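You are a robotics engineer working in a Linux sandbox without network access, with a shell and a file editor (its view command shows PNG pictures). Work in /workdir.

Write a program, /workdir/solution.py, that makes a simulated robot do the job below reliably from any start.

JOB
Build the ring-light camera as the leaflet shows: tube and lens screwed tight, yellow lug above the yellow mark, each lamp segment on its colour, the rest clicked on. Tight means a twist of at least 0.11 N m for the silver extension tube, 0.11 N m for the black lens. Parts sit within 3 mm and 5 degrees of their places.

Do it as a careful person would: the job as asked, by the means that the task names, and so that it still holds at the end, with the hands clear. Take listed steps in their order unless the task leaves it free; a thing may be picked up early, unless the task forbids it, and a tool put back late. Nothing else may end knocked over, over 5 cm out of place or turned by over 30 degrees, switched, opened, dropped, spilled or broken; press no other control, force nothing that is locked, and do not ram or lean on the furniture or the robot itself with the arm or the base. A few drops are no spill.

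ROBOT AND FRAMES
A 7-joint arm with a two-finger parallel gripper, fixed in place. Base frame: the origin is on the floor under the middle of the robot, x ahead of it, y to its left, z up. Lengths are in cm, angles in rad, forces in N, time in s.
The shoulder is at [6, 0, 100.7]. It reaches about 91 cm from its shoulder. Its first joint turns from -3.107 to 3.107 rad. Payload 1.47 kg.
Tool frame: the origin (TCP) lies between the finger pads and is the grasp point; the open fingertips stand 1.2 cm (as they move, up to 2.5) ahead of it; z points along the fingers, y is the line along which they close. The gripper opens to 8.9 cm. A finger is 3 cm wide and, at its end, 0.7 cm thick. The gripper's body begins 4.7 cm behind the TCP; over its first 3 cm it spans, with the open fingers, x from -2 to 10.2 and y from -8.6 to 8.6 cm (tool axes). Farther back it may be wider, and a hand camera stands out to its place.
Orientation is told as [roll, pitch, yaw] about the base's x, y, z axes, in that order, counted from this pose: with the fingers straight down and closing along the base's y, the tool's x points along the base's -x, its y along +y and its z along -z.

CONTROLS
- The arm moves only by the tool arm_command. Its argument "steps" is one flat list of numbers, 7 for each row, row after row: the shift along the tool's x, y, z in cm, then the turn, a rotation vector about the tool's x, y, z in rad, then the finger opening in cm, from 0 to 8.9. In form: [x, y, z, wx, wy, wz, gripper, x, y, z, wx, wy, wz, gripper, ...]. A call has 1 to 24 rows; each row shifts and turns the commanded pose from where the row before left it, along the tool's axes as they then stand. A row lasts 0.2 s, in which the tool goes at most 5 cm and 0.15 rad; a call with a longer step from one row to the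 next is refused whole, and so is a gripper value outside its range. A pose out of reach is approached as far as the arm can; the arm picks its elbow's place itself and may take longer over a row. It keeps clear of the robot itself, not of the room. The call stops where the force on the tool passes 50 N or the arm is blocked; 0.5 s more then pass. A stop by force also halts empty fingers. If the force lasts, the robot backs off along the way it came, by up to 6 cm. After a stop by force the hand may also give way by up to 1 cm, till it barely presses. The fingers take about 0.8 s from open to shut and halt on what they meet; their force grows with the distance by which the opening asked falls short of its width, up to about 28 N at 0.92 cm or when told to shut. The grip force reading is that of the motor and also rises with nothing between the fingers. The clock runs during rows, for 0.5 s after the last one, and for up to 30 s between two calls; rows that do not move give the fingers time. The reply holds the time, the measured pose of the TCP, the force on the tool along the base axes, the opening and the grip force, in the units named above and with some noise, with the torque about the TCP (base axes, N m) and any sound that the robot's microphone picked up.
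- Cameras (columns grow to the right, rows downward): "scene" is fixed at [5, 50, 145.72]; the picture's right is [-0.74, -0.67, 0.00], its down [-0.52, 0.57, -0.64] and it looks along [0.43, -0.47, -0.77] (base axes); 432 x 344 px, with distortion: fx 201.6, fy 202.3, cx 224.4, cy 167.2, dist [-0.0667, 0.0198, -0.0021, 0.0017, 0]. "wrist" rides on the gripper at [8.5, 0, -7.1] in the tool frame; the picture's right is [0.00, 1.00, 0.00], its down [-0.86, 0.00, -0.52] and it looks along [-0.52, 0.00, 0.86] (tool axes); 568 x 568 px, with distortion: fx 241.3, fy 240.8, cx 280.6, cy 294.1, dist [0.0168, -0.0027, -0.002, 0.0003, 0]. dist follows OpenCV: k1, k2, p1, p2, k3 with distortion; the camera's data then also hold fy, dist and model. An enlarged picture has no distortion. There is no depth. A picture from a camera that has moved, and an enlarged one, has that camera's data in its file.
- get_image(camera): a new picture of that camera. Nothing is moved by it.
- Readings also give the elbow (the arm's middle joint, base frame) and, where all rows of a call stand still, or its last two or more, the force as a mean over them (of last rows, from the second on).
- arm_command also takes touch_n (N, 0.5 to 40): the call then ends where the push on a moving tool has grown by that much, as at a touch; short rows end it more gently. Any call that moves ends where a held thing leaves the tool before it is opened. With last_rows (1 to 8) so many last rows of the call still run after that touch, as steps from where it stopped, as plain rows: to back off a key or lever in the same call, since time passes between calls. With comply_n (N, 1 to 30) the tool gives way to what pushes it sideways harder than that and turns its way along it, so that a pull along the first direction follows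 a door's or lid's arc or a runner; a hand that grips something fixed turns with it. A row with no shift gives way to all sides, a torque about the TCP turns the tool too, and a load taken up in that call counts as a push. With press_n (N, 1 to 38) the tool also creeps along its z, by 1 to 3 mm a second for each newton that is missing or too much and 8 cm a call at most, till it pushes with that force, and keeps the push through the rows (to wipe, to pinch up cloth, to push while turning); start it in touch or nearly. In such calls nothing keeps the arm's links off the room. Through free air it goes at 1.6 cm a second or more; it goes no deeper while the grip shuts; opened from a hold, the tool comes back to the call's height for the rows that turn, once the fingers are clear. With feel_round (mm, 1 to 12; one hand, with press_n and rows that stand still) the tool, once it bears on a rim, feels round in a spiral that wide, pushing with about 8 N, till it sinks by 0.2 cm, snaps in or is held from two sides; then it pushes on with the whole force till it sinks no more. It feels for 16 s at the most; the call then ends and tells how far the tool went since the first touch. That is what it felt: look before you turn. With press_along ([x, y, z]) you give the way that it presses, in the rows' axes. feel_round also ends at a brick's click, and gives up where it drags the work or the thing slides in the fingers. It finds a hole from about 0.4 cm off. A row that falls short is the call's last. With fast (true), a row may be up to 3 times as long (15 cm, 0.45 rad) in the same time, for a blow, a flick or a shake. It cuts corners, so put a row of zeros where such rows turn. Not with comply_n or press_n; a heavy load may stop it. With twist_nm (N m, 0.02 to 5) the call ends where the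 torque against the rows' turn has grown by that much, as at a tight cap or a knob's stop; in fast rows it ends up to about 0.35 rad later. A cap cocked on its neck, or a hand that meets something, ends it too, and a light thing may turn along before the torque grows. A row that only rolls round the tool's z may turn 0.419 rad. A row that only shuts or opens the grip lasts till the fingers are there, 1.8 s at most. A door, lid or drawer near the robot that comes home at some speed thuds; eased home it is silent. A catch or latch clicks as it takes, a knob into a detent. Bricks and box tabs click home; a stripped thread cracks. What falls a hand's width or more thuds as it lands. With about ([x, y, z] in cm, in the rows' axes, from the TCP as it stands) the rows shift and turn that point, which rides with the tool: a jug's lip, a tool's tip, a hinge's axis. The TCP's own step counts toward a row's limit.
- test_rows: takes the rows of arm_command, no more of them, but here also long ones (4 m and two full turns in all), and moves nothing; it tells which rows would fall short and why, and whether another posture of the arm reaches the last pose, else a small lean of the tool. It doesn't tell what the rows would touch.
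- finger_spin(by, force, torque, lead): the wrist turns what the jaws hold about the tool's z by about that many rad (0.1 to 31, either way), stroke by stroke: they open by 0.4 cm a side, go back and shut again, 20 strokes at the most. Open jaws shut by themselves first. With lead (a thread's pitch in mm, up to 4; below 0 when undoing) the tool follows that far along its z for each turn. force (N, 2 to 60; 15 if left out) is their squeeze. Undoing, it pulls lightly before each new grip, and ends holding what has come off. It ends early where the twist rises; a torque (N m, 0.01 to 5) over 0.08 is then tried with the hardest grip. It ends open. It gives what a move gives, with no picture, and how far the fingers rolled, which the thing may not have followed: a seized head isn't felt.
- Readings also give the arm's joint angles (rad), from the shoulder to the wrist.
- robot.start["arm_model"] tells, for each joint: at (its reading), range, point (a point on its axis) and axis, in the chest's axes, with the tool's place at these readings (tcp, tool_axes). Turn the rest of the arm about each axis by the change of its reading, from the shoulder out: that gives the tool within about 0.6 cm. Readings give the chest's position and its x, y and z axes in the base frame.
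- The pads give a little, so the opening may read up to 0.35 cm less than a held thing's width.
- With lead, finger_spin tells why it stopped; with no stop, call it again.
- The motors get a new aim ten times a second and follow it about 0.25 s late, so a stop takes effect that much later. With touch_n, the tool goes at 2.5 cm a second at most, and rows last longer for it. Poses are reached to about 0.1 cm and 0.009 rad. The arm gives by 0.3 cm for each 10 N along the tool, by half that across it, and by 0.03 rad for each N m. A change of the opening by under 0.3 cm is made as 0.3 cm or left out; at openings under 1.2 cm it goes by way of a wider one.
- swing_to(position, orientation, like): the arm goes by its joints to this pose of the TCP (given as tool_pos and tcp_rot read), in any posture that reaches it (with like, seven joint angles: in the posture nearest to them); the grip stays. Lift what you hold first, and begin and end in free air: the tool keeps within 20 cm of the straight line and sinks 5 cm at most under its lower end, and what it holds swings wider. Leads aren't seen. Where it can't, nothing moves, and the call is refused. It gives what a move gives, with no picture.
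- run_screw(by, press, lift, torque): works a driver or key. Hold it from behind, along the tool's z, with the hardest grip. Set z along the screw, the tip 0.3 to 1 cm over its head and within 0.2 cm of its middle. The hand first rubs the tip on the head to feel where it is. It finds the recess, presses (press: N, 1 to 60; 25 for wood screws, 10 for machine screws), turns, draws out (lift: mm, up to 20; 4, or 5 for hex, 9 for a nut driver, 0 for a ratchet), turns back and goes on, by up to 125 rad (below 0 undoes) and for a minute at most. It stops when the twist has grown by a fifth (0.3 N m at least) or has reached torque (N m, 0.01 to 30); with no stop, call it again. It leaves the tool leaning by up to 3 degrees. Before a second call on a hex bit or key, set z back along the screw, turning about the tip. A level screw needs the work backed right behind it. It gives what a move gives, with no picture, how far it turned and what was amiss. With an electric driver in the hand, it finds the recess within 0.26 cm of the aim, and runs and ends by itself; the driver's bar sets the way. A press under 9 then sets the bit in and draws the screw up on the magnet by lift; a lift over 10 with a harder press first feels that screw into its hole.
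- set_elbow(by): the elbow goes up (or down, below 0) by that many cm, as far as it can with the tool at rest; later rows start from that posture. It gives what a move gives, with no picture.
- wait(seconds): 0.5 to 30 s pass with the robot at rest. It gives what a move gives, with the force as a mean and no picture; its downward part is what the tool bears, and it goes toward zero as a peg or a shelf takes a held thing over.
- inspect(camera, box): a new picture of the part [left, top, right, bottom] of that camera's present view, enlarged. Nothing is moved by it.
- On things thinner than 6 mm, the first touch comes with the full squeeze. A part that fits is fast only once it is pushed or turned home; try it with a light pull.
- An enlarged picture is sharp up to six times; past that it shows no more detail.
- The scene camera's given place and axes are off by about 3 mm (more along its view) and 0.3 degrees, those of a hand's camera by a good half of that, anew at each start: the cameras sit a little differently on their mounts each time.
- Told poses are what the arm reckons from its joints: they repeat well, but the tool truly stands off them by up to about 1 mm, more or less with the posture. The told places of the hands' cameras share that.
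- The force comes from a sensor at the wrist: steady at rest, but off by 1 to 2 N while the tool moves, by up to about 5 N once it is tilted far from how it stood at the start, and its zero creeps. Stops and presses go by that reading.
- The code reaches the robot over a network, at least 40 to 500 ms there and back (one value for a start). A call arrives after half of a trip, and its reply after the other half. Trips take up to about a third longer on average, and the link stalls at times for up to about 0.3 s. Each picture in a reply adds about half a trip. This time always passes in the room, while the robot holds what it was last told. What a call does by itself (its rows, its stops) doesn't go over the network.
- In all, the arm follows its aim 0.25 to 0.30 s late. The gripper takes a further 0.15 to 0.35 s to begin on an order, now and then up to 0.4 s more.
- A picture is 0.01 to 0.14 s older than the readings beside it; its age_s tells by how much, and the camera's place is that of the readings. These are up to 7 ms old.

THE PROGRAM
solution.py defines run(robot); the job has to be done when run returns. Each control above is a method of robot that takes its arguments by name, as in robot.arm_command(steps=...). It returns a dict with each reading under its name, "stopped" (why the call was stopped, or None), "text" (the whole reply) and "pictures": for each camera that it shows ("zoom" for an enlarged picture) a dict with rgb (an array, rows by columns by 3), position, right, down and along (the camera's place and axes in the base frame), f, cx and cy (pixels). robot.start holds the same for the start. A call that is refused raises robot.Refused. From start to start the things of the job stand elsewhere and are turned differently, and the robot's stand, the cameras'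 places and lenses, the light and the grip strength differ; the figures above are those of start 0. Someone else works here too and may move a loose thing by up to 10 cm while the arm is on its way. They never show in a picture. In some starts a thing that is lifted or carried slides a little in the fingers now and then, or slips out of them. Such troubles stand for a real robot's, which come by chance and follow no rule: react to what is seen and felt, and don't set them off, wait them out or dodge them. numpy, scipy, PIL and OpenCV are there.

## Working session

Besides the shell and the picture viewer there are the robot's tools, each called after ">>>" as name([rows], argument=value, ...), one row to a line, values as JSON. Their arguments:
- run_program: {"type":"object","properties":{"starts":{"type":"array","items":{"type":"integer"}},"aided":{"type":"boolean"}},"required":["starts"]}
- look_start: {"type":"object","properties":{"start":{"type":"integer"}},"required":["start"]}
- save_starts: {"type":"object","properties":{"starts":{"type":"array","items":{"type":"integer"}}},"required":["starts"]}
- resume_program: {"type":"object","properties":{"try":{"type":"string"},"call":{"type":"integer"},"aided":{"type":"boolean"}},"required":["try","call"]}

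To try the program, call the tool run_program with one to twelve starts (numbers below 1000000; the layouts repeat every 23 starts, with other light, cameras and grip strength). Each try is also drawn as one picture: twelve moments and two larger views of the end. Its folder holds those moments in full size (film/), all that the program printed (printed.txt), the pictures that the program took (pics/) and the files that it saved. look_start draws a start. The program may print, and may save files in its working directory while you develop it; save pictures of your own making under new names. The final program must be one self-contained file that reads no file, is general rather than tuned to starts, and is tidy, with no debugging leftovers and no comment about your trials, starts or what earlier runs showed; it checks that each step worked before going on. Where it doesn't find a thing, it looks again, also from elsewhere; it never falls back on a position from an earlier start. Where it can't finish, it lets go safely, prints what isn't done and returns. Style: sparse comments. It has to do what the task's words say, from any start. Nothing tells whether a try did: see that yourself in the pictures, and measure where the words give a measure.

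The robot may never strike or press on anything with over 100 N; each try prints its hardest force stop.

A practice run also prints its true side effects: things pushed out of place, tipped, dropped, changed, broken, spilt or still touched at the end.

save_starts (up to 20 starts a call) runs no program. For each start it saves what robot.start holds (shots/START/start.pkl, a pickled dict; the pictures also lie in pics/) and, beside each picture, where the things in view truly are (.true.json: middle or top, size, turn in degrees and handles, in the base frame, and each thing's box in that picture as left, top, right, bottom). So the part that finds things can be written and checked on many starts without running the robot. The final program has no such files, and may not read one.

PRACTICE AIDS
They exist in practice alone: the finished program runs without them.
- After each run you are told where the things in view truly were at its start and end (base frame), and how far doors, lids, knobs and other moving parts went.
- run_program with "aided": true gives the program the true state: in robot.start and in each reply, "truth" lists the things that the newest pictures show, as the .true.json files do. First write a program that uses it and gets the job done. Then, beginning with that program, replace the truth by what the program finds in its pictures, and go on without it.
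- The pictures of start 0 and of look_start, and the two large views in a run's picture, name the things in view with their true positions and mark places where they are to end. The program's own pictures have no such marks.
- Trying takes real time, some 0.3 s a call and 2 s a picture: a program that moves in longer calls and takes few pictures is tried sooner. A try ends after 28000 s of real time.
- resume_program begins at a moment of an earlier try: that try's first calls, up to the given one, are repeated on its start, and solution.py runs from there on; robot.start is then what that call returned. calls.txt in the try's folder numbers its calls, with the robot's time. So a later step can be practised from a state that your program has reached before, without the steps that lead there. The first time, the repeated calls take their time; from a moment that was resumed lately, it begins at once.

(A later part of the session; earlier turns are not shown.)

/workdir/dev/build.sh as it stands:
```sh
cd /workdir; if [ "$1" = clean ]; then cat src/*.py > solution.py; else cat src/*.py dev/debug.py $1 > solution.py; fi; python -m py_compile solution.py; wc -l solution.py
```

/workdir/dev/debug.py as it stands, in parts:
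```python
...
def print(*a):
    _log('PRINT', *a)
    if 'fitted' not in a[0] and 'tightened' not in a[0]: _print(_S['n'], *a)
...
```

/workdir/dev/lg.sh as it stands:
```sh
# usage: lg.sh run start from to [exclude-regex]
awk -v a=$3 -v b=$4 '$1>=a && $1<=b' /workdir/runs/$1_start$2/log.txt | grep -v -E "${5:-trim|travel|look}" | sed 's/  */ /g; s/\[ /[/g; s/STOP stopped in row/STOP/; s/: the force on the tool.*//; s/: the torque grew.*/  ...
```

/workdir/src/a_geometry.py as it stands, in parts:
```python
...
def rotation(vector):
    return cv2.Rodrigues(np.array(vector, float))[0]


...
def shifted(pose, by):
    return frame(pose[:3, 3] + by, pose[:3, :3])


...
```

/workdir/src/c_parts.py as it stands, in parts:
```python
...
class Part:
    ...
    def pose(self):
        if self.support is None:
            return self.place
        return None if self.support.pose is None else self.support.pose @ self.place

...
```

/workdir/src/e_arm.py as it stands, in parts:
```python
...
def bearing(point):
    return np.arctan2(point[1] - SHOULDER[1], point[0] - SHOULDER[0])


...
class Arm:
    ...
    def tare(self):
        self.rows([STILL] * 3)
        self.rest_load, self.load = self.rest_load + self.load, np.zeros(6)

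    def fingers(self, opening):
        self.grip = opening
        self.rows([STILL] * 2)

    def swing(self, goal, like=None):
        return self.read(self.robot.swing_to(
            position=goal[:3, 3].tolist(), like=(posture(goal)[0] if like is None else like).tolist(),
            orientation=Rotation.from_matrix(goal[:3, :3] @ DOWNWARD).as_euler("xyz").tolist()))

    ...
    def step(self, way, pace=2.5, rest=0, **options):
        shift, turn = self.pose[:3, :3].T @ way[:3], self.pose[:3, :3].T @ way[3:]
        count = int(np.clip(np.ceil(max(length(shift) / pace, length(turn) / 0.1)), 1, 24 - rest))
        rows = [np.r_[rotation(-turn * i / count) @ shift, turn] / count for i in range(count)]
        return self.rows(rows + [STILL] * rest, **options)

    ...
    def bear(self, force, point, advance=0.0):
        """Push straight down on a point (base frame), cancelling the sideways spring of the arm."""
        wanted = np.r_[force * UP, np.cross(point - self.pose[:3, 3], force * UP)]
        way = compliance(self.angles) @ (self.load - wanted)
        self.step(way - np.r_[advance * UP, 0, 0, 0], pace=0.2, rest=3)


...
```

>>> run_program(starts=[46,48,49,55])

```text
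start 46: the program ran to its end; ended at 472 s after 314 calls; force stops 0; side effects: none; picture: runs/032_start46/film.png
truly, at the start (base frame, cm): camera base middle [56.8, 19.3, 75.4], turned -35.0 degrees; ring housing middle [80.1, 7.4, 74.6], turned -48.0 degrees; white lamp segment middle [46.9, 10.8, 74.5], turned -107.0 degrees; blue lamp segment middle [63.9, -4.2, 74.5], turned -7.0 degrees; red lamp segment middle [80.0, -11.5, 74.5], turned -140.0 degrees; green lamp segment middle [73.9, -2.3, 74.5], turned 41.0 degrees; blue camera middle [29.5, 33.2, 76.2], turned 69.0 degrees; silver extension tube middle [24.4, 50.7, 75.2], turned 24.0 degrees; black lens middle [37.8, 29.9, 76.3], turned 2.0 degrees; brass-rimmed filter middle [31.6, 25.7, 74.6], turned -41.0 degrees; pillar middle [43.9, 37.6, 80.9], turned -45.0 degrees; pillar middle [47.4, 34.0, 80.9], turned -45.0 degrees; white diffuser ring middle [52.4, 52.9, 74.8], turned 88.0 degrees
truly, at the end (base frame, cm): camera base middle [56.8, 19.3, 75.4], turned -35.0 degrees; ring housing middle [80.1, 7.4, 74.6], turned -48.0 degrees; white lamp segment middle [46.9, 10.8, 74.5], turned -107.0 degrees; blue lamp segment middle [63.9, -4.2, 74.5], turned -7.0 degrees; red lamp segment middle [80.0, -11.5, 74.5], turned -140.0 degrees; green lamp segment middle [73.9, -2.3, 74.5], turned 41.0 degrees; blue camera middle [56.8, 19.3, 78.0], turned 55.0 degrees; silver extension tube middle [56.8, 19.3, 81.0], turned -9.0 degrees; black lens middle [56.8, 19.3, 84.1], turned 31.0 degrees; brass-rimmed filter middle [56.8, 19.3, 86.4], turned -76.0 degrees; pillar middle [43.9, 37.6, 80.9], turned -45.0 degrees; pillar middle [47.4, 34.0, 80.9], turned -45.0 degrees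; white diffuser ring middle [52.4, 52.9, 74.8], turned 88.0 degrees; leaflet middle [80.9, 35.7, 87.3], turned -47.0 degrees
314 Not finished: test end.
calls 314 t 471.2

start 48: the program ran to its end; ended at 479 s after 322 calls; force stops 0; side effects: none; picture: runs/032_start48/film.png
truly, at the start (base frame, cm): camera base middle [57.1, 35.8, 75.4], turned 38.0 degrees; ring housing middle [80.8, 14.5, 74.6], turned -43.0 degrees; white lamp segment middle [44.7, 23.0, 74.5], turned 37.0 degrees; blue lamp segment middle [58.8, 12.2, 74.5], turned 71.0 degrees; red lamp segment middle [70.0, 30.8, 74.5], turned 175.0 degrees; green lamp segment middle [69.3, 3.0, 74.5], turned 153.0 degrees; blue camera middle [20.8, 52.8, 76.2], turned 78.0 degrees; silver extension tube middle [39.0, 37.7, 75.2], turned 1.0 degrees; black lens middle [27.0, 74.1, 76.3], turned 23.0 degrees; brass-rimmed filter middle [54.6, 53.5, 74.6], turned 111.0 degrees; pillar middle [43.9, 51.7, 80.9], turned -45.0 degrees; pillar middle [47.4, 48.2, 80.9], turned -45.0 degrees; white diffuser ring middle [34.0, 59.9, 74.8], turned -24.0 degrees
truly, at the end (base frame, cm): camera base middle [57.1, 35.8, 75.4], turned 38.0 degrees; ring housing middle [80.8, 14.5, 74.6], turned -43.0 degrees; white lamp segment middle [44.7, 23.0, 74.5], turned 37.0 degrees; blue lamp segment middle [58.8, 12.2, 74.5], turned 71.0 degrees; red lamp segment middle [70.0, 30.8, 74.5], turned 175.0 degrees; green lamp segment middle [69.3, 3.0, 74.5], turned 153.0 degrees; blue camera middle [57.1, 35.8, 78.1], turned 38.0 degrees; silver extension tube middle [57.1, 35.8, 81.1], turned -16.0 degrees; black lens middle [57.1, 35.8, 84.3], turned -21.0 degrees; brass-rimmed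 filter middle [54.6, 53.5, 74.6], turned 111.0 degrees; pillar middle [43.9, 51.7, 80.9], turned -45.0 degrees; pillar middle [47.4, 48.2, 80.9], turned -45.0 degrees; white diffuser ring middle [34.0, 59.9, 74.8], turned -24.0 degrees; leaflet middle [76.7, 54.7, 87.3], turned -51.0 degrees
322 Not finished: popped.
calls 322 t 478.7

start 49: the program ran to its end; ended at 180 s after 98 calls; force stops 0; side effects: none; picture: runs/032_start49/film.png
truly, at the start (base frame, cm): camera base middle [52.3, 4.2, 75.4], turned -83.0 degrees; ring housing middle [50.7, -15.4, 74.6], turned 174.0 degrees; white lamp segment middle [43.9, -28.2, 74.5], turned -93.0 degrees; blue lamp segment middle [52.3, -36.7, 74.5], turned 59.0 degrees; red lamp segment middle [65.1, 5.6, 74.5], turned 160.0 degrees; green lamp segment middle [37.6, 5.2, 74.5], turned 127.0 degrees; blue camera middle [47.7, 26.7, 76.2], turned -109.0 degrees; silver extension tube middle [37.1, 15.5, 75.2], turned -114.0 degrees; black lens middle [41.2, 24.3, 76.3], turned 170.0 degrees; brass-rimmed filter middle [46.2, 45.4, 74.6], turned -59.0 degrees; pillar middle [57.6, 25.5, 80.9], turned -90.0 degrees; pillar middle [57.6, 20.5, 80.9], turned -90.0 degrees; white diffuser ring middle [59.6, 45.2, 74.8], turned 124.0 degrees
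truly, at the end (base frame, cm): camera base middle [52.3, 4.2, 75.4], turned -83.0 degrees; ring housing middle [50.7, -15.4, 74.6], turned 174.0 degrees; white lamp segment middle [43.9, -28.2, 74.5], turned -93.0 degrees; blue lamp segment middle [52.3, -36.7, 74.5], turned 59.0 degrees; red lamp segment middle [65.1, 5.6, 74.5], turned 160.0 degrees; green lamp segment middle [37.6, 5.2, 74.5], turned 127.0 degrees; blue camera middle [52.3, 4.2, 78.1], turned 98.0 degrees; silver extension tube middle [37.1, 15.5, 75.2], turned -114.0 degrees; black lens middle [41.2, 24.3, 76.3], turned 170.0 degrees; brass-rimmed filter middle [46.2, 45.4, 74.6], turned -59.0 degrees; pillar middle [57.6, 25.5, 80.9], turned -90.0 degrees; pillar middle [57.6, 20.5, 80.9], turned -90.0 degrees; white diffuser ring middle [59.6, 45.2, 74.8], turned 124.0 degrees; leaflet middle [82.0, 1.3, 87.3], turned -98.0 degrees
46 fitting the camera: it slipped out of the fingers
98 Not finished: the camera is nowhere to be seen.
calls 98 t 180.3

start 55: the program ran to its end; ended at 487 s after 341 calls; force stops 0; side effects: none; picture: runs/032_start55/film.png
truly, at the start (base frame, cm): camera base middle [56.2, 19.9, 75.4], turned 140.0 degrees; ring housing middle [77.9, 10.1, 74.6], turned -55.0 degrees; white lamp segment middle [40.4, 30.5, 74.5], turned 145.0 degrees; blue lamp segment middle [65.5, -0.1, 74.5], turned 15.0 degrees; red lamp segment middle [59.3, 36.8, 74.5], turned 178.0 degrees; green lamp segment middle [47.6, 9.0, 74.5], turned -126.0 degrees; blue camera middle [21.7, 45.4, 76.2], turned 113.0 degrees; silver extension tube middle [31.2, 35.8, 75.2], turned -108.0 degrees; black lens middle [31.0, 26.6, 76.3], turned 133.0 degrees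; brass-rimmed filter middle [34.9, 41.2, 74.6], turned 56.0 degrees; pillar middle [43.9, 44.6, 80.9], turned -45.0 degrees; pillar middle [47.4, 41.1, 80.9], turned -45.0 degrees; white diffuser ring middle [57.8, 62.2, 74.8], turned 172.0 degrees
truly, at the end (base frame, cm): camera base middle [56.2, 19.9, 75.4], turned 140.0 degrees; ring housing middle [77.9, 10.1, 74.6], turned -55.0 degrees; white lamp segment middle [40.4, 30.5, 74.5], turned 145.0 degrees; blue lamp segment middle [65.5, -0.1, 74.5], turned 15.0 degrees; red lamp segment middle [59.3, 36.8, 74.5], turned 178.0 degrees; green lamp segment middle [47.6, 9.0, 74.5], turned -126.0 degrees; blue camera middle [56.2, 19.9, 78.0], turned 50.0 degrees; silver extension tube middle [56.2, 19.9, 81.0], turned -144.0 degrees; black lens middle [56.2, 19.9, 84.1], turned 93.0 degrees; brass-rimmed filter middle [56.2, 19.9, 86.4], turned 15.0 degrees; pillar middle [43.9, 44.6, 80.9], turned -45.0 degrees; pillar middle [47.4, 41.1, 80.9], turned -45.0 degrees; white diffuser ring middle [57.8, 62.2, 74.8], turned 172.0 degrees; leaflet middle [83.6, 40.4, 87.3], turned -51.0 degrees
341 Not finished: test end.
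calls 341 t 487.3
```

```bash
cd /workdir; for s in 46 48 49 55; do echo == $s; grep -E "HEARD|PRINT" runs/032_start$s/log.txt | sed 's/  */ /g' | cut -c1-150; done; W=200 sh dev/lg.sh 032 49 34 52 'look'; n=$(grep -m1 pop runs/032_start48/log.txt | awk '{print $1}'); sh dev/lg.sh 032 48 $((n-14)) $((n+6)) look
```

```text
== 46
 66 109.1 push_home.press.bear [56.76 19.33 82.74] W [ 0 1 18 -6 -12 0] op 2.38 q7 -0.60 HEARD snap 
 70 114.0 PRINT camera: fitted
 174 263.9 PRINT extension tube: tightened to 0.19 N m
 178 267.0 PRINT extension tube: fitted
 275 418.0 PRINT lens: tightened to 0.19 N m
 279 421.1 PRINT lens: fitted
 310 466.8 push_home.press.bear [56.81 19.21 89.45] W [ 0 0 19 7 -5 0] op 3.46 q7 -0.07 HEARD snap 
 314 471.2 PRINT filter: fitted
 314 471.2 PRINT Not finished: test end.
== 48
 61 103.0 push_home.press.bear [57.05 35.84 82.73] W [ 0 1 18 0 1 -1] op 2.42 q7 -0.04 HEARD snap 
 65 107.6 PRINT camera: fitted
 90 141.5 fit.offer.rise [57.19 35.85 84.79] W [ 1 0 0 -3 7 -1] op 3.28 q7 -0.05 HEARD pop 
 91 142.4 offer.travel.glide [57.09 35.8 86.23] W [0 0 0 0 0 0] op 3.28 q7 -0.05 HEARD snap 
 189 280.5 PRINT extension tube: tightened to 0.22 N m
 193 283.5 PRINT extension tube: fitted
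 276 408.4 screw.roll.swing [57.08 35.84 86.29] W [ 1 -1 0 2 -3 1] op 3.86 q7 0.24 HEARD pop 
 277 409.7 screw.roll.swing [57.06 35.84 86.31] W [ 5 -2 0 4 -15 -1] op 3.86 q7 0.65 HEARD snap 
 278 411.0 screw.roll.swing [57.03 35.84 86.31] W [ 1 -1 0 0 0 1] op 3.86 q7 1.05 HEARD pop 
 320 476.2 PRINT lens: tightened to 0.18 N m
 322 478.7 PRINT Not finished: popped.
== 49
 46 85.7 PRINT fitting the camera: it slipped out of the fingers
 98 180.3 PRINT Not finished: the camera is nowhere to be seen.
== 55
 68 110.5 push_home.press.bear [56.16 20.08 82.72] W [ 0 0 18 4 2 -1] op 2.41 q7 -0.48 HEARD snap 
 72 115.1 PRINT camera: fitted
 97 143.9 offer.sink.rise [56.27 19.98 83.34] W [ -1 0 1 3 -11 1] op 3.19 q7 0.04 HEARD pop STOP stopped in row 5: the force on the tool changed by as
 98 145.6 fit.release.fingers [56.27 19.98 83.34] W [ -1 0 0 0 -10 1] op 4.41 q7 0.04 HEARD snap 
 187 273.8 PRINT extension tube: tightened to 0.18 N m
 191 276.8 PRINT extension tube: fitted
 298 430.0 PRINT lens: tightened to 0.20 N m
 302 433.1 PRINT lens: fitted
 337 483.1 push_home.press.bear [56.19 20.06 89.42] W [ 1 0 19 -3 -4 0] op 3.48 q7 0.03 HEARD snap 
 341 487.3 PRINT filter: fitted
 341 487.3 PRINT Not finished: test end.
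34 grasp.travel.swing [47.89 26.81 84.51] W [0 0 0 -1 5 0] op 8.88 q7 -2.23 
35 fetch.grasp.fingers [47.85 26.78 84.47] W [0 0 0 0 3 0] op 5.48 q7 -2.23 
37 FIT measure CAMERA [47.79 26.78 74.08] 70.8 d [-0.02 0.03 0.08] [-0. -0. -0.2] q 0.98 0.1s
38 fetch.grasp.glide [47.75 26.82 81.58] W [0 0 0 -3 3 -1] op 5.48 q7 -2.22 
39 fetch.grasp.glide [47.78 26.77 77.98] W [0 0 0 -2 2 0] op 5.48 q7 -2.22 
40 fetch.grasp.fingers [47.77 26.76 78. ] W [0 0 0 2 3 0] op 4.0 q7 -2.22 
41 fetch.rise [47.71 26.76 80.48] W [0 0 -1 -1 6 0] op 4.0 q7 -2.22 
42 offer.travel.glide [47.71 26.79 83.46] W [0 0 -1 0 5 1] op 4.0 q7 -2.22 
43 offer.travel.swing [40.12 11.7 83.45] W [0 0 -1 3 0 0] op 4.0 q7 -1.13 
44 offer.travel.swing [52.42 4.26 83.49] W [0 0 -1 -4 -4 0] op 4.0 q7 -0.05 
45 offer.travel.glide [52.45 4.26 82.63] W [0 0 0 1 4 0] op 3.96 q7 -0.05 
46 PRINT fitting the camera: it slipped out of the fingers
47 <module>.recover.fingers [52.45 4.29 82.49] W [0 0 1 0 1 0] op 4.52 q7 -0.04 
48 <module>.recover.glide [52.46 4.34 86.57] W [0 0 0 -1 2 0] op 4.52 q7 -0.04 
49 glance.travel.swing [44.55 3.55 94.97] W [1 0 0 -4 9 -2] op 4.52 q7 0.00 
51 ## glance ['base@52.4,4.3,-83', 'ring housing@50.8,-15.3,174', 'red lamp segment@65.3,5.6,160', 'green lamp segment@37.6,5.3,127', 'pillar holder@57.7,23.1,90', 'extension tube@37.2,15.6,-0']
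52 survey.travel.swing [47.57 -25.83 106.69] W [0 0 0 -1 4 -2] op 4.52 q7 0.01 
76 fetch.rise [39.03 37.78 79.88] W [0 0 0 -6 -3 0] op 3.28 q7 0.32 
77 offer.travel.swing [39.43 30.01 82.67] W [0 0 0 -4 -3 0] op 3.28 q7 0.14 
78 offer.travel.swing [57.08 35.92 85.32] W [0 0 0 -3 -2 0] op 3.28 q7 -0.04 
80 FIT measure BASE [57.07 35.8 73.92] 38.0 d [-0.03 0. 0.01] [0. -0. -0.] q 0.89 0.1s
82 FIT measure_hold TUBE [57.04 35.92 82.2 ] 8.0 d [0.05 -0.06 -0.04] [-0. 0.1 0. ] q 0.86 0.1s
83 offer.glide [57.09 35.83 83.71] W [0 0 0 -5 1 0] op 3.28 q7 -0.04 
84 offer.trim [57.05 35.74 83.69] W [0 0 0 -6 -2 0] op 3.28 q7 -0.05 
85 offer.tare [57.05 35.74 83.67] W [0 0 0 -5 -1 0] op 3.28 q7 -0.05 
86 offer.sink.rise [57.1 35.74 83.37] W [0 0 1 1 0 0] op 3.28 q7 -0.05 STOP 5
87 offer.sink.bear [57.1 35.74 83.37] W [1 1 3 1 4 -1] op 3.28 q7 -0.06 
88 offer.sink.bear [57.11 35.74 83.37] W [2 1 6 1 -10 -1] op 3.28 q7 -0.05 
89 offer.sink.bear [57.11 35.75 83.37] W [-1 -2 2 -1 -2 0] op 3.28 q7 -0.05 
89 ## sink extension tube False over rest 0.16
90 offer.rise [57.19 35.85 84.79] W [1 0 0 -3 7 -1] op 3.28 q7 -0.05 HEARD pop 
91 offer.travel.glide [57.09 35.8 86.23] W [0 0 0 0 0 0] op 3.28 q7 -0.05 HEARD snap 
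92 offer.travel.swing [57.04 35.77 86.25] W [0 0 0 -3 0 0] op 3.28 q7 0.46 
93 offer.travel.glide [57.09 35.81 85.42] W [0 0 0 3 0 0] op 3.28 q7 0.47 
95 FIT measure BASE [57.06 35.81 73.98] 38.0 d [0. 0.02 0.05] [-0. -0. -0.1] q 0.87 0.1s
```

```bash
cd /workdir && sh dev/lg.sh 032 48 205 322 'look|trim' | sed 's/screw.roll.swing/r/' | cut -d' ' -f2-; head -c 600 runs/032_start48/calls.txt
```

```text
set_aside.grasp.fingers [26.76 73.69 78.61] W [0 -1 0 8 -1 3] op 3.86 q7 0.39 
fetch.set_aside.rise [26.79 73.69 81.15] W [0 0 -1 7 -2 2] op 3.86 q7 0.38 
set_down.travel.glide [26.7 73.72 82.57] W [0 0 -1 5 -1 2] op 3.86 q7 0.38 
set_down.travel.swing [32.76 48.62 83.18] W [0 0 -1 4 4 0] op 3.86 q7 1.02 
set_down.travel.swing [43.17 41.44 82.6 ] W [0 0 -1 4 -2 -2] op 3.86 q7 1.41 
set_down.travel.glide [43.06 41.52 81.62] W [0 0 -1 6 3 -2] op 3.86 q7 1.43 
FIT measure_hold LENS [43.49 41.53 77.12] -59.7 d [0.08 0.05 -0.08] [0.1 -0.1 0. ] q 0.64 2.8s
set_aside.set_down.glide [43.04 41.48 79.31] W [0 0 -1 3 1 -3] op 3.86 q7 1.48 
set_aside.set_down.rise [43.04 41.5 78.63] W [0 -1 0 6 0 -2] op 3.86 q7 1.49 STOP 7
set_down.release.fingers [43.04 41.51 78.63] W [0 -1 0 6 -1 -1] op 5.07 q7 1.49 
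set_down.withdraw.rise [43.04 41.5 80.59] W [0 0 0 6 -3 -3] op 5.07 q7 1.45 
set_down.withdraw.glide [43.01 41.52 83.48] W [0 0 0 6 -4 -3] op 5.07 q7 1.40 
glance.travel.swing [38.12 35.57 94.87] W [0 0 0 4 2 0] op 5.07 q7 0.01 
## glance ['base@57.0,35.8,38', 'diffuser@33.9,59.9,-0', 'filter@54.6,53.5,0', 'white lamp segment@44.6,23.0,37', 'lens@43.4,4
grasp.travel.swing [43.47 41.55 84.69] W [0 0 0 0 -1 -1] op 5.07 q7 0.32 
fetch.grasp.fingers [43.45 41.54 84.73] W [0 0 0 0 -1 -1] op 5.38 q7 0.32 
FIT measure LENS [43.44 41.48 74.05] -0.0 d [0.01 -0.04 0.05] [0. 0. -0.] q 0.75 0.6s
fetch.grasp.glide [43.4 41.47 81.74] W [0 0 0 4 -3 -1] op 5.38 q7 0.32 
fetch.grasp.glide [43.39 41.49 78.2 ] W [0 0 0 0 -1 -1] op 5.38 q7 0.32 
fetch.grasp.fingers [43.45 41.42 78.24] W [0 0 0 1 -4 -1] op 3.86 q7 0.31 
fetch.rise [43.46 41.41 80.78] W [0 0 0 1 -4 -1] op 3.86 q7 0.31 
offer.travel.glide [43.46 41.4 83.69] W [0 0 -1 -2 -5 -2] op 3.86 q7 0.31 
offer.travel.swing [41.51 31.39 86.06] W [0 0 -1 1 -4 -1] op 3.86 q7 0.13 
offer.travel.swing [57.02 35.72 88.45] W [0 0 -1 2 -5 -1] op 3.86 q7 -0.05 
FIT measure BASE [57.04 35.81 73.93] 38.0 d [0.02 0.03 -0.07] [0. -0. -0.1] q 0.92 0.1s
FIT measure_hold LENS [57.03 35.82 84.13] 7.8 d [0.04 0. 0.13] [0.4 -0.3 -0. ] q 0.76 2.7s
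offer.glide [57.02 35.75 86.89] W [0 0 -1 1 -6 -1] op 3.86 q7 -0.06 
offer.tare [57. 35.76 86.89] W [0 0 -1 3 -6 -1] op 3.86 q7 -0.06 
offer.sink.rise [57.03 35.72 86.46] W [0 0 1 0 8 0] op 3.86 q7 -0.06 STOP 6
## sink lens True over rest 0.06
release.fingers [57.03 35.72 86.47] W [0 0 1 -1 3 0] op 5.07 q7 -0.06 
r [56.99 35.76 86.52] W [0 0 1 3 1 -1] op 5.07 q7 -2.58 
screw.tare [57.05 35.77 86.38] W [0 0 1 1 6 -1] op 5.07 q7 -2.58 
screw.fingers [57.05 35.77 86.38] W [0 0 0 0 -1 0] op 3.98 q7 -2.58 
screw.fingers [57.06 35.76 86.39] W [0 0 0 0 -2 0] op 3.86 q7 -2.58 
r [57.06 35.78 86.38] W [0 0 0 0 0 0] op 3.86 q7 -2.19 
r [57.07 35.8 86.38] W [0 0 0 0 -3 2] op 3.86 q7 -1.78 
r [57.09 35.82 86.37] W [0 1 0 -1 -1 1] op 3.86 q7 -1.38 
r [57.11 35.83 86.37] W [0 0 0 1 -2 1] op 3.86 q7 -0.98 
r [57.12 35.85 86.34] W [0 0 0 2 -4 1] op 3.86 q7 -0.58 
r [57.13 35.84 86.34] W [2 -1 0 -1 -5 2] op 3.86 q7 -0.18 
r [57.15 35.82 86.33] W [2 0 0 1 -4 3] op 3.86 q7 0.22 
r [57.15 35.8 86.33] W [2 -1 0 2 -3 3] op 3.86 q7 0.62 
r [57.15 35.76 86.33] W [2 -1 0 -1 -7 3] op 3.86 q7 1.02 
r [57.14 35.73 86.32] W [1 -1 0 -14 6 -1] op 3.86 q7 1.42 
r [57.12 35.71 86.31] W [0 0 0 -10 9 0] op 3.86 q7 1.81 
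r [57.11 35.71 86.31] W [0 0 0 -2 -1 0] op 3.86 q7 2.20 
screw.fingers [57.09 35.7 86.32] W [0 0 0 -2 -2 1] op 4.91 q7 2.20 
r [57.02 35.71 86.35] W [0 0 0 0 -2 1] op 4.91 q7 -2.58 
screw.tare [57.05 35.81 86.33] W [0 0 0 -5 -4 1] op 4.91 q7 -2.58 
screw.fingers [57.05 35.81 86.33] W [0 0 0 3 1 0] op 4.06 q7 -2.58 
screw.fingers [57.05 35.77 86.34] W [0 0 0 1 3 0] op 3.86 q7 -2.58 
r [57.05 35.79 86.33] W [1 0 0 7 4 0] op 3.86 q7 -2.18 
r [57.07 35.8 86.33] W [0 0 0 3 4 1] op 3.86 q7 -1.78 
r [57.08 35.82 86.32] W [1 0 0 5 2 1] op 3.86 q7 -1.37 
r [57.1 35.82 86.32] W [2 -1 0 3 -1 1] op 3.86 q7 -0.97 
r [57.1 35.83 86.29] W [3 -1 0 4 0 1] op 3.86 q7 -0.56 
r [57.11 35.82 86.29] W [3 -1 0 3 4 2] op 3.86 q7 -0.16 
r [57.08 35.84 86.29] W [1 -1 0 2 -3 1] op 3.86 q7 0.24 HEARD pop 
r [57.06 35.84 86.31] W [5 -2 0 4 -15 -1] op 3.86 q7 0.65 HEARD snap 
r [57.03 35.84 86.31] W [1 -1 0 0 0 1] op 3.86 q7 1.05 HEARD pop 
r [57.05 35.86 86.3 ] W [1 0 0 1 1 1] op 3.86 q7 1.44 
r [57.04 35.85 86.3 ] W [1 -1 0 4 -7 0] op 3.86 q7 1.83 
r [57.05 35.82 86.29] W [0 0 0 7 1 0] op 3.86 q7 2.23 
screw.fingers [57.05 35.82 86.29] W [0 0 0 2 0 0] op 4.91 q7 2.23 
r [57.01 35.84 86.31] W [0 0 0 6 0 0] op 4.91 q7 -2.58 
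screw.tare [57. 35.81 86.19] W [0 0 0 0 -1 0] op 4.91 q7 -2.59 
screw.fingers [57. 35.81 86.18] W [0 0 0 -1 -1 1] op 4.06 q7 -2.59 
screw.fingers [57.02 35.78 86.19] W [0 0 0 1 3 1] op 3.86 q7 -2.59 
r [57.02 35.8 86.18] W [0 0 0 5 1 3] op 3.86 q7 -2.18 
r [57.01 35.85 86.18] W [0 0 0 4 -2 1] op 3.86 q7 -1.77 
r [57. 35.85 86.18] W [1 -1 0 5 -8 1] op 3.86 q7 -1.36 
r [57.01 35.9 86.18] W [1 0 0 0 -3 1] op 3.86 q7 -0.96 
r [57.02 35.83 86.18] W [1 -1 0 -2 -9 1] op 3.86 q7 -0.56 
r [56.99 35.85 86.19] W [1 -1 0 -3 -7 1] op 3.86 q7 -0.16 
r [57.02 35.81 86.18] W [1 -1 0 -2 -7 1] op 3.86 q7 0.24 
r [56.98 35.85 86.28] W [0 -1 2 -6 3 2] op 3.86 q7 0.65 
r [56.93 35.86 86.29] W [1 0 0 1 -10 1] op 3.86 q7 1.04 
r [56.91 35.9 86.29] W [1 0 0 1 -8 2] op 3.86 q7 1.44 
r [56.92 35.89 86.28] W [0 0 0 3 -2 1] op 3.86 q7 1.84 
r [56.9 35.89 86.28] W [1 0 0 -1 -9 1] op 3.86 q7 2.23 
screw.fingers [56.91 35.89 86.27] W [0 0 0 1 1 0] op 4.91 q7 2.22 
r [56.88 35.96 86.32] W [0 0 0 4 2 0] op 4.91 q7 -2.60 
screw.tare [57.06 35.78 86.1 ] W [0 0 0 0 0 0] op 4.91 q7 -2.62 
screw.fingers [57. 35.8 86.05] W [0 0 0 0 3 0] op 4.06 q7 -2.62 
screw.fingers [57. 35.79 86.05] W [0 0 0 2 3 1] op 3.86 q7 -2.62 
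r [57. 35.83 86.05] W [0 0 0 5 1 1] op 3.86 q7 -2.21 
r [57.01 35.85 86.04] W [0 0 0 -1 -3 2] op 3.86 q7 -1.80 
r [57. 35.89 86.08] W [0 0 0 0 -2 1] op 3.86 q7 -1.38 
r [57. 35.92 86.08] W [1 0 0 1 -3 1] op 3.86 q7 -0.98 
r [56.97 35.93 86.07] W [1 0 0 -12 -15 3] op 3.86 q7 -0.56 
r [56.95 35.96 86.07] W [2 -1 0 -1 -10 1] op 3.86 q7 -0.16 
r [56.92 35.95 86.09] W [1 -1 0 -1 1 3] op 3.86 q7 0.24 
r [56.88 35.93 86.09] W [1 -1 0 -6 -7 1] op 3.86 q7 0.64 
r [56.88 35.93 86.09] W [0 0 0 -1 -1 1] op 3.86 q7 1.04 
r [56.89 35.92 86.09] W [0 0 0 3 0 2] op 3.86 q7 1.44 
r [56.88 35.91 86.09] W [0 0 0 0 2 18] op 3.82 q7 1.82 
screw.tighten.fingers [56.88 35.91 86.09] W [0 0 0 2 4 18] op 3.82 q7 1.83 
screw.tighten.bear [56.89 35.91 86.09] W [0 0 0 2 5 5] op 3.82 q7 1.82 
screw.fingers [56.89 35.91 86.09] W [0 0 0 1 3 0] op 4.88 q7 1.82 
PRINT lens: tightened to 0.18 N m
withdraw.rise [56.83 35.88 88.12] W [0 0 0 -2 1 0] op 4.88 q7 1.82 
withdraw.glide [56.84 35.91 91.27] W [0 0 0 -4 -2 0] op 4.88 q7 1.82 
PRINT Not finished: popped.
1 0.9 s arm_command
2 3.0 s swing_to
3 5.0 s swing_to
4 5.9 s arm_command
5 6.0 s inspect
6 8.4 s swing_to
7 10.1 s arm_command
8 10.2 s inspect
9 11.8 s swing_to
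10 12.7 s arm_command
11 12.8 s inspect
12 14.3 s swing_to
13 15.2 s arm_command
14 15.3 s inspect
15 37.6 s swing_to
16 39.3 s arm_command
17 40.1 s arm_command
18 40.2 s inspect
19 45.2 s swing_to
20 46.0 s arm_command
21 46.1 s inspect
22 49.0 s swing_to
23 49.8 s arm_command
24 49.9 s inspect
25 52.7 s swing_to
26 53.6 s arm_command
27 53.7 s inspect
28 56.4 s swing_to
29 57.2 s arm_command
30 57.3 s inspect
31 61.8 s swing_to
32
```

```bash
cd /workdir && awk '$1>=268 && $1<=277' runs/032_start46/log.txt | sed 's/  */ /g' | cut -c1-120; cat > dev/x1.py <<'E'
def run(robot):
    a=Arm(robot);P=a.pose[:3,3].copy();q0=a.angles.copy();G=a.pose.copy()
    b=bearing(P);R=rotation((0,0,b))
    def s(t):_print(t,((a.pose[:3,3]-P)@R*100).round().astype(int).tolist(),((a.angles-q0)*1e3).round().astype(int).tolist(),(a.load[:3]@R).round(1).tolist(),(a.load[3:]@R).round().astype(int).tolist(),a.clicks)
    a.fingers(5.5);a.tare()
    for k in [*range(10),*range(10,2,-1)]:
        a.swing(shifted(G,0.025*k*R[:,1]),a.angles);s(f'sw{k}')
    a.swing(G,a.angles);a.fingers(4);a.fingers(0);s('grip')
    for f in (12,0):
        a.bear(f,P);a.bear(f,P);s(f'bear{f}')
        for k in range(7):
            a.step(np.r_[0.04*R[:,1],0,0,0],rest=2);s('side')
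            if a.clicks<0:break
        a.bear(f,P);s('back')
E
sh dev/build.sh dev/x1.py
```

```text
 268 407.9 screw.roll.swing [56.82 19.26 86.16] W [-1 0 2 -1 -2 2] op 3.89 q7 0.20 
 269 409.1 screw.roll.swing [56.82 19.27 86.15] W [ 1 1 1 -1 -2 2] op 3.89 q7 0.60 
 270 410.5 screw.roll.swing [56.82 19.28 86.15] W [ 0 0 2 -2 1 1] op 3.89 q7 1.00 
 271 411.8 screw.roll.swing [56.83 19.29 86.14] W [ 1 0 1 1 -4 5] op 3.89 q7 1.40 
 272 413.6 screw.roll.swing [56.84 19.34 86.13] W [ 0 0 0 -4 -3 14] op 3.85 q7 1.80 
 273 415.1 screw.tighten.fingers [56.85 19.34 86.13] W [ 0 0 0 -5 -2 19] op 3.85 q7 1.80 
 274 416.5 screw.tighten.bear [56.85 19.34 86.13] W [ 0 0 0 -2 -3 5] op 3.85 q7 1.80 
 275 418.0 fit.screw.fingers [56.85 19.34 86.13] W [ 0 0 0 -5 1 0] op 4.9 q7 1.80 
 275 418.0 PRINT lens: tightened to 0.19 N m
 276 419.2 fit.withdraw.rise [56.84 19.35 88.17] W [ 0 0 0 -1 0 0] op 4.9 q7 1.80 
 277 420.3 fit.withdraw.glide [56.8 19.3 91.35] W [ 0 0 0 -4 -5 0] op 4.9 q7 1.81 
1352 solution.py
```

>>> resume_program(try="runs/032_start46", call=274)

```text
start 46: the program ran to its end; ended at 467 s after 43 calls; force stops 0; side effects: rc lens is still touched; picture: runs/033_start46/film.png
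truly, at the start (base frame, cm): camera base middle [56.8, 19.3, 75.4], turned -35.0 degrees; ring housing middle [80.1, 7.4, 74.6], turned -48.0 degrees; white lamp segment middle [46.9, 10.8, 74.5], turned -107.0 degrees; blue lamp segment middle [63.9, -4.2, 74.5], turned -7.0 degrees; red lamp segment middle [80.0, -11.5, 74.5], turned -140.0 degrees; green lamp segment middle [73.9, -2.3, 74.5], turned 41.0 degrees; blue camera middle [29.5, 33.2, 76.2], turned 69.0 degrees; silver extension tube middle [24.4, 50.7, 75.2], turned 24.0 degrees; black lens middle [37.8, 29.9, 76.3], turned 2.0 degrees; brass-rimmed filter middle [31.6, 25.7, 74.6], turned -41.0 degrees; pillar middle [43.9, 37.6, 80.9], turned -45.0 degrees; pillar middle [47.4, 34.0, 80.9], turned -45.0 degrees; white diffuser ring middle [52.4, 52.9, 74.8], turned 88.0 degrees
truly, at the end (base frame, cm): camera base middle [56.8, 19.3, 75.4], turned -35.0 degrees; ring housing middle [80.1, 7.4, 74.6], turned -48.0 degrees; white lamp segment middle [46.9, 10.8, 74.5], turned -107.0 degrees; red lamp segment middle [80.0, -11.5, 74.5], turned -140.0 degrees; green lamp segment middle [73.9, -2.3, 74.5], turned 41.0 degrees; blue camera middle [56.8, 19.3, 78.0], turned 55.0 degrees; silver extension tube middle [56.8, 19.3, 81.0], turned -9.0 degrees; black lens middle [56.8, 19.3, 84.1], turned 31.0 degrees; brass-rimmed filter middle [31.6, 25.7, 74.6], turned -41.0 degrees; pillar middle [43.9, 37.6, 80.9], turned -45.0 degrees; pillar middle [47.4, 34.0, 80.9], turned -45.0 degrees; white diffuser ring middle [52.4, 52.9, 74.8], turned 88.0 degrees; leaflet middle [80.9, 35.7, 87.3], turned -47.0 degrees
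0, 0, 0] 0
sw2 [0, 0, 0] [0, 0, 0, 0, 0, 0, 0] [-0.0, -0.1, -0.0] [0, 1, 1] 0
sw3 [1, 15, -1] [4, 0, 2, 0, 0, 0, 3] [-0.2, -0.1, -0.2] [1, -3, 0] 0
sw4 [1, 14, -1] [4, 0, 2, 0, 0, 0, 3] [-0.2, -0.1, -0.0] [0, -2, 0] 0
sw5 [1, 14, -1] [4, 0, 2, 0, 0, 0, 3] [-0.2, 0.0, -0.2] [-1, -2, 0] 0
sw6 [1, 14, -1] [4, 0, 2, 0, 0, 0, 3] [0.0, -0.2, -0.1] [3, 1, 0] 0
sw7 [1, 14, -1] [4, 0, 2, 0, 0, 0, 3] [-0.1, -0.0, -0.3] [-1, -2, 0] 0
sw8 [-6, 21, -2] [4, -2, 2, 1, 0, -2, 5] [-0.2, -0.3, -0.3] [4, 0, 1] 0
sw9 [-6, 21, -3] [4, -2, 2, 1, 0, -2, 5] [0.0, -0.4, -0.1] [6, 1, 1] 0
sw10 [2, 27, -2] [5, 2, 2, -2, 0, 0, 5] [-0.3, -0.4, -0.2] [5, -3, 0] 0
sw9 [1, 26, -1] [5, 2, 2, -2, 0, 0, 5] [-0.3, -0.4, -0.1] [6, -2, 1] 0
sw8 [-6, 21, 0] [4, -2, 2, 1, 0, -2, 5] [-0.3, -0.3, -0.3] [3, -2, 0] 0
sw7 [-6, 21, -1] [4, -2, 2, 1, 0, -2, 5] [-0.2, -0.2, -0.1] [4, -1, 0] 0
sw6 [0, 13, -4] [2, 2, 2, 0, 0, 0, 1] [-0.3, -0.4, 0.2] [5, -2, 0] 0
sw5 [0, 14, -3] [2, 0, 2, 0, 0, 0, 3] [-0.1, -0.3, 0.2] [2, -1, 1] 0
sw4 [0, 14, -3] [2, 2, 2, 0, 0, 0, 3] [-0.2, -0.4, 0.2] [5, -1, 1] 0
sw3 [0, 14, -3] [2, 2, 2, 0, 0, 0, 3] [-0.3, -0.4, 0.1] [5, -2, 1] 0
grip [1, -4, 2] [0, 0, 0, 0, 0, 0, 0] [-0.4, -0.3, 0.2] [5, 0, 0] 0
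bear12 [-1, -4, -1] [0, 0, 2, 1, 2, -3, -2] [-0.7, 0.2, 12.0] [3, -2, 0] 0
side [-1, -4, -1] [0, 0, 2, 3, 2, -3, -2] [-0.7, 0.2, 12.0] [3, -1, -1] 0
side [-1, -4, -1] [0, 0, 0, 3, 0, -3, 0] [-0.6, -1.2, 12.0] [0, -2, 2] 0
side [-1, -4, -1] [0, 0, 0, 3, 0, -3, 0] [-0.6, -1.1, 12.0] [1, -4, 1] 0
side [-1, -4, -1] [0, 0, 0, 3, 0, -5, 0] [-0.6, -1.1, 12.0] [3, -3, 2] 0
side [-1, -3, -1] [2, 0, 0, 1, 0, -3, 3] [-0.7, -2.5, 12.0] [-2, -2, 5] 0
side [-1, -3, -1] [2, 0, 0, 1, 0, -3, 3] [-0.8, -2.7, 12.1] [-2, -2, 5] 0
side [-1, -3, -1] [2, 0, 0, 1, 0, -3, 3] [-0.8, -2.7, 12.1] [-1, -2, 3] 0
back [-1, -3, -1] [0, 0, 0, 3, 0, -3, 1] [-0.7, -1.3, 12.0] [0, -4, 1] 0
bear0 [-1, -4, 0] [0, -2, 2, 3, 0, -3, 0] [0.1, -0.4, 0.4] [6, -4, 0] 0
side [-1, -4, 0] [0, -2, 2, 3, 0, -3, 0] [-0.2, -0.4, 0.1] [5, -4, 1] 0
side [0, -3, 0] [0, 2, 0, 0, 0, 0, 1] [-1.7, -1.0, 0.5] [1, 1, 1] 0
side [0, -2, 0] [0, 2, 0, 0, 0, 0, 1] [-2.6, -1.7, 0.6] [3, 2, 1] 0
side [-1, -2, 0] [2, 0, 0, 1, -2, -2, 3] [-1.4, -2.7, 0.0] [-1, -2, 2] 0
side [-1, -2, 0] [2, 0, 0, 1, -2, -2, 3] [-1.4, -2.7, 0.0] [2, -2, 2] 0
side [0, -2, 0] [2, 2, 0, 0, -2, 0, 3] [-2.9, -3.5, 0.7] [0, 1, 4] 0
side [0, -2, 0] [2, 2, 0, 0, -2, 0, 3] [-3.0, -3.5, 0.7] [0, 2, 4] 0
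back [-2, -2, 0] [2, -2, 0, 5, -2, -5, 3] [0.7, -2.5, 0.0] [0, -4, 0] 0
```

```bash
cd /workdir && python - <<'E'
import pickle,glob,numpy as np,collections
np.set_printoptions(precision=2,suppress=True,linewidth=200)
D=collections.defaultdict(list)
for f in glob.glob('runs/02[345]_*/log.pkl')+glob.glob('runs/032*/log.pkl'):
    try: S=pickle.load(open(f,'rb'))
    except Exception: continue
    if not isinstance(S,dict) or 'fits' not in S: continue
    for x in S['fits']:
        d=np.linalg.inv(x['start'])@x['pose']
        D[x['who'],x['shape']].append([x['q'],np.hypot(*d[:2,3]),d[2,3],np.degrees(np.arccos(min(1,d[2,2])))])
for k in sorted(D):
    a=np.array(D[k]);print(k,len(a),'q',np.percentile(a[:,0],[0,50]),'xy',np.percentile(a[:,1],[50,100]),'z',np.percentile(a[:,2],[0,50,100]),'tilt',a[:,3].max().round(1))
E
```

```text
('check', 'CAMERA') 11 q [0.91 0.94] xy [0.03 0.05] z [0.06 0.1  0.17] tilt 0.2
('check', 'DIFFUSER') 1 q [0.98 0.98] xy [0.02 0.02] z [-0. -0. -0.] tilt 0.2
('check', 'FILTER') 3 q [0.96 0.96] xy [0.02 0.03] z [0.01 0.03 0.04] tilt 0.3
('check', 'HOUSING') 1 q [0.86 0.86] xy [0.08 0.08] z [0.04 0.04 0.04] tilt 0.3
('check', 'LENS') 3 q [0.72 0.77] xy [0.06 0.06] z [0.06 0.06 0.08] tilt 0.3
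('check', 'PILLAR') 2 q [0.83 0.85] xy [0.04 0.06] z [-0.02  0.06  0.14] tilt 0.4
('check', 'SEGMENT') 4 q [0.8  0.84] xy [0.02 0.04] z [0.05 0.08 0.11] tilt 0.2
('check', 'TUBE') 5 q [0.72 0.8 ] xy [0.1  0.14] z [0.13 0.16 0.17] tilt 0.5
('measure', 'BASE') 189 q [0.39 0.86] xy [0.02 0.31] z [-0.22 -0.    0.09] tilt 10.0
('measure', 'CAMERA') 15 q [0.   0.98] xy [0.04 0.08] z [0.   0.07 0.09] tilt 0.0
('measure', 'DIFFUSER') 1 q [0.99 0.99] xy [0.08 0.08] z [0.1 0.1 0.1] tilt 0.0
('measure', 'FILTER') 3 q [0.96 0.96] xy [0.07 0.09] z [0.05 0.06 0.06] tilt 0.0
('measure', 'HOUSING') 7 q [0.74 0.85] xy [0.06 0.13] z [-0.03  0.02  0.1 ] tilt 0.0
('measure', 'LENS') 11 q [0.47 0.66] xy [0.06 0.09] z [-0.16 -0.01  0.06] tilt 0.0
('measure', 'PILLAR') 2 q [0.83 0.83] xy [0.05 0.05] z [-0.01 -0.01 -0.01] tilt 0.0
('measure', 'SEGMENT') 7 q [0.01 0.92] xy [0.06 0.1 ] z [0.   0.09 0.1 ] tilt 0.0
('measure', 'TUBE') 28 q [0.15 0.94] xy [0.05 0.23] z [-0.21 -0.1   0.14] tilt 0.0
('measure_hold', 'CAMERA') 14 q [0.86 0.9 ] xy [0.06 0.12] z [-1.   -0.02  0.02] tilt 0.6
('measure_hold', 'DIFFUSER') 1 q [0.98 0.98] xy [0.07 0.07] z [-0.03 -0.03 -0.03] tilt 0.2
('measure_hold', 'FILTER') 3 q [0.94 0.94] xy [0.03 0.12] z [0.02 0.02 0.02] tilt 0.4
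('measure_hold', 'HOUSING') 2 q [0.82 0.88] xy [0.09 0.14] z [0.19 0.22 0.24] tilt 2.1
('measure_hold', 'LENS') 11 q [0.64 0.78] xy [0.04 0.11] z [-0.15  0.01  0.1 ] tilt 0.5
('measure_hold', 'PILLAR') 2 q [0.76 0.84] xy [0.05 0.08] z [0.07 0.09 0.11] tilt 0.5
('measure_hold', 'SEGMENT') 6 q [0.81 0.85] xy [0.07 0.14] z [-0.    0.04  0.1 ] tilt 0.6
('measure_hold', 'TUBE') 157 q [0.45 0.93] xy [0.04 0.31] z [-0.81  0.01  0.69] tilt 6.6
```

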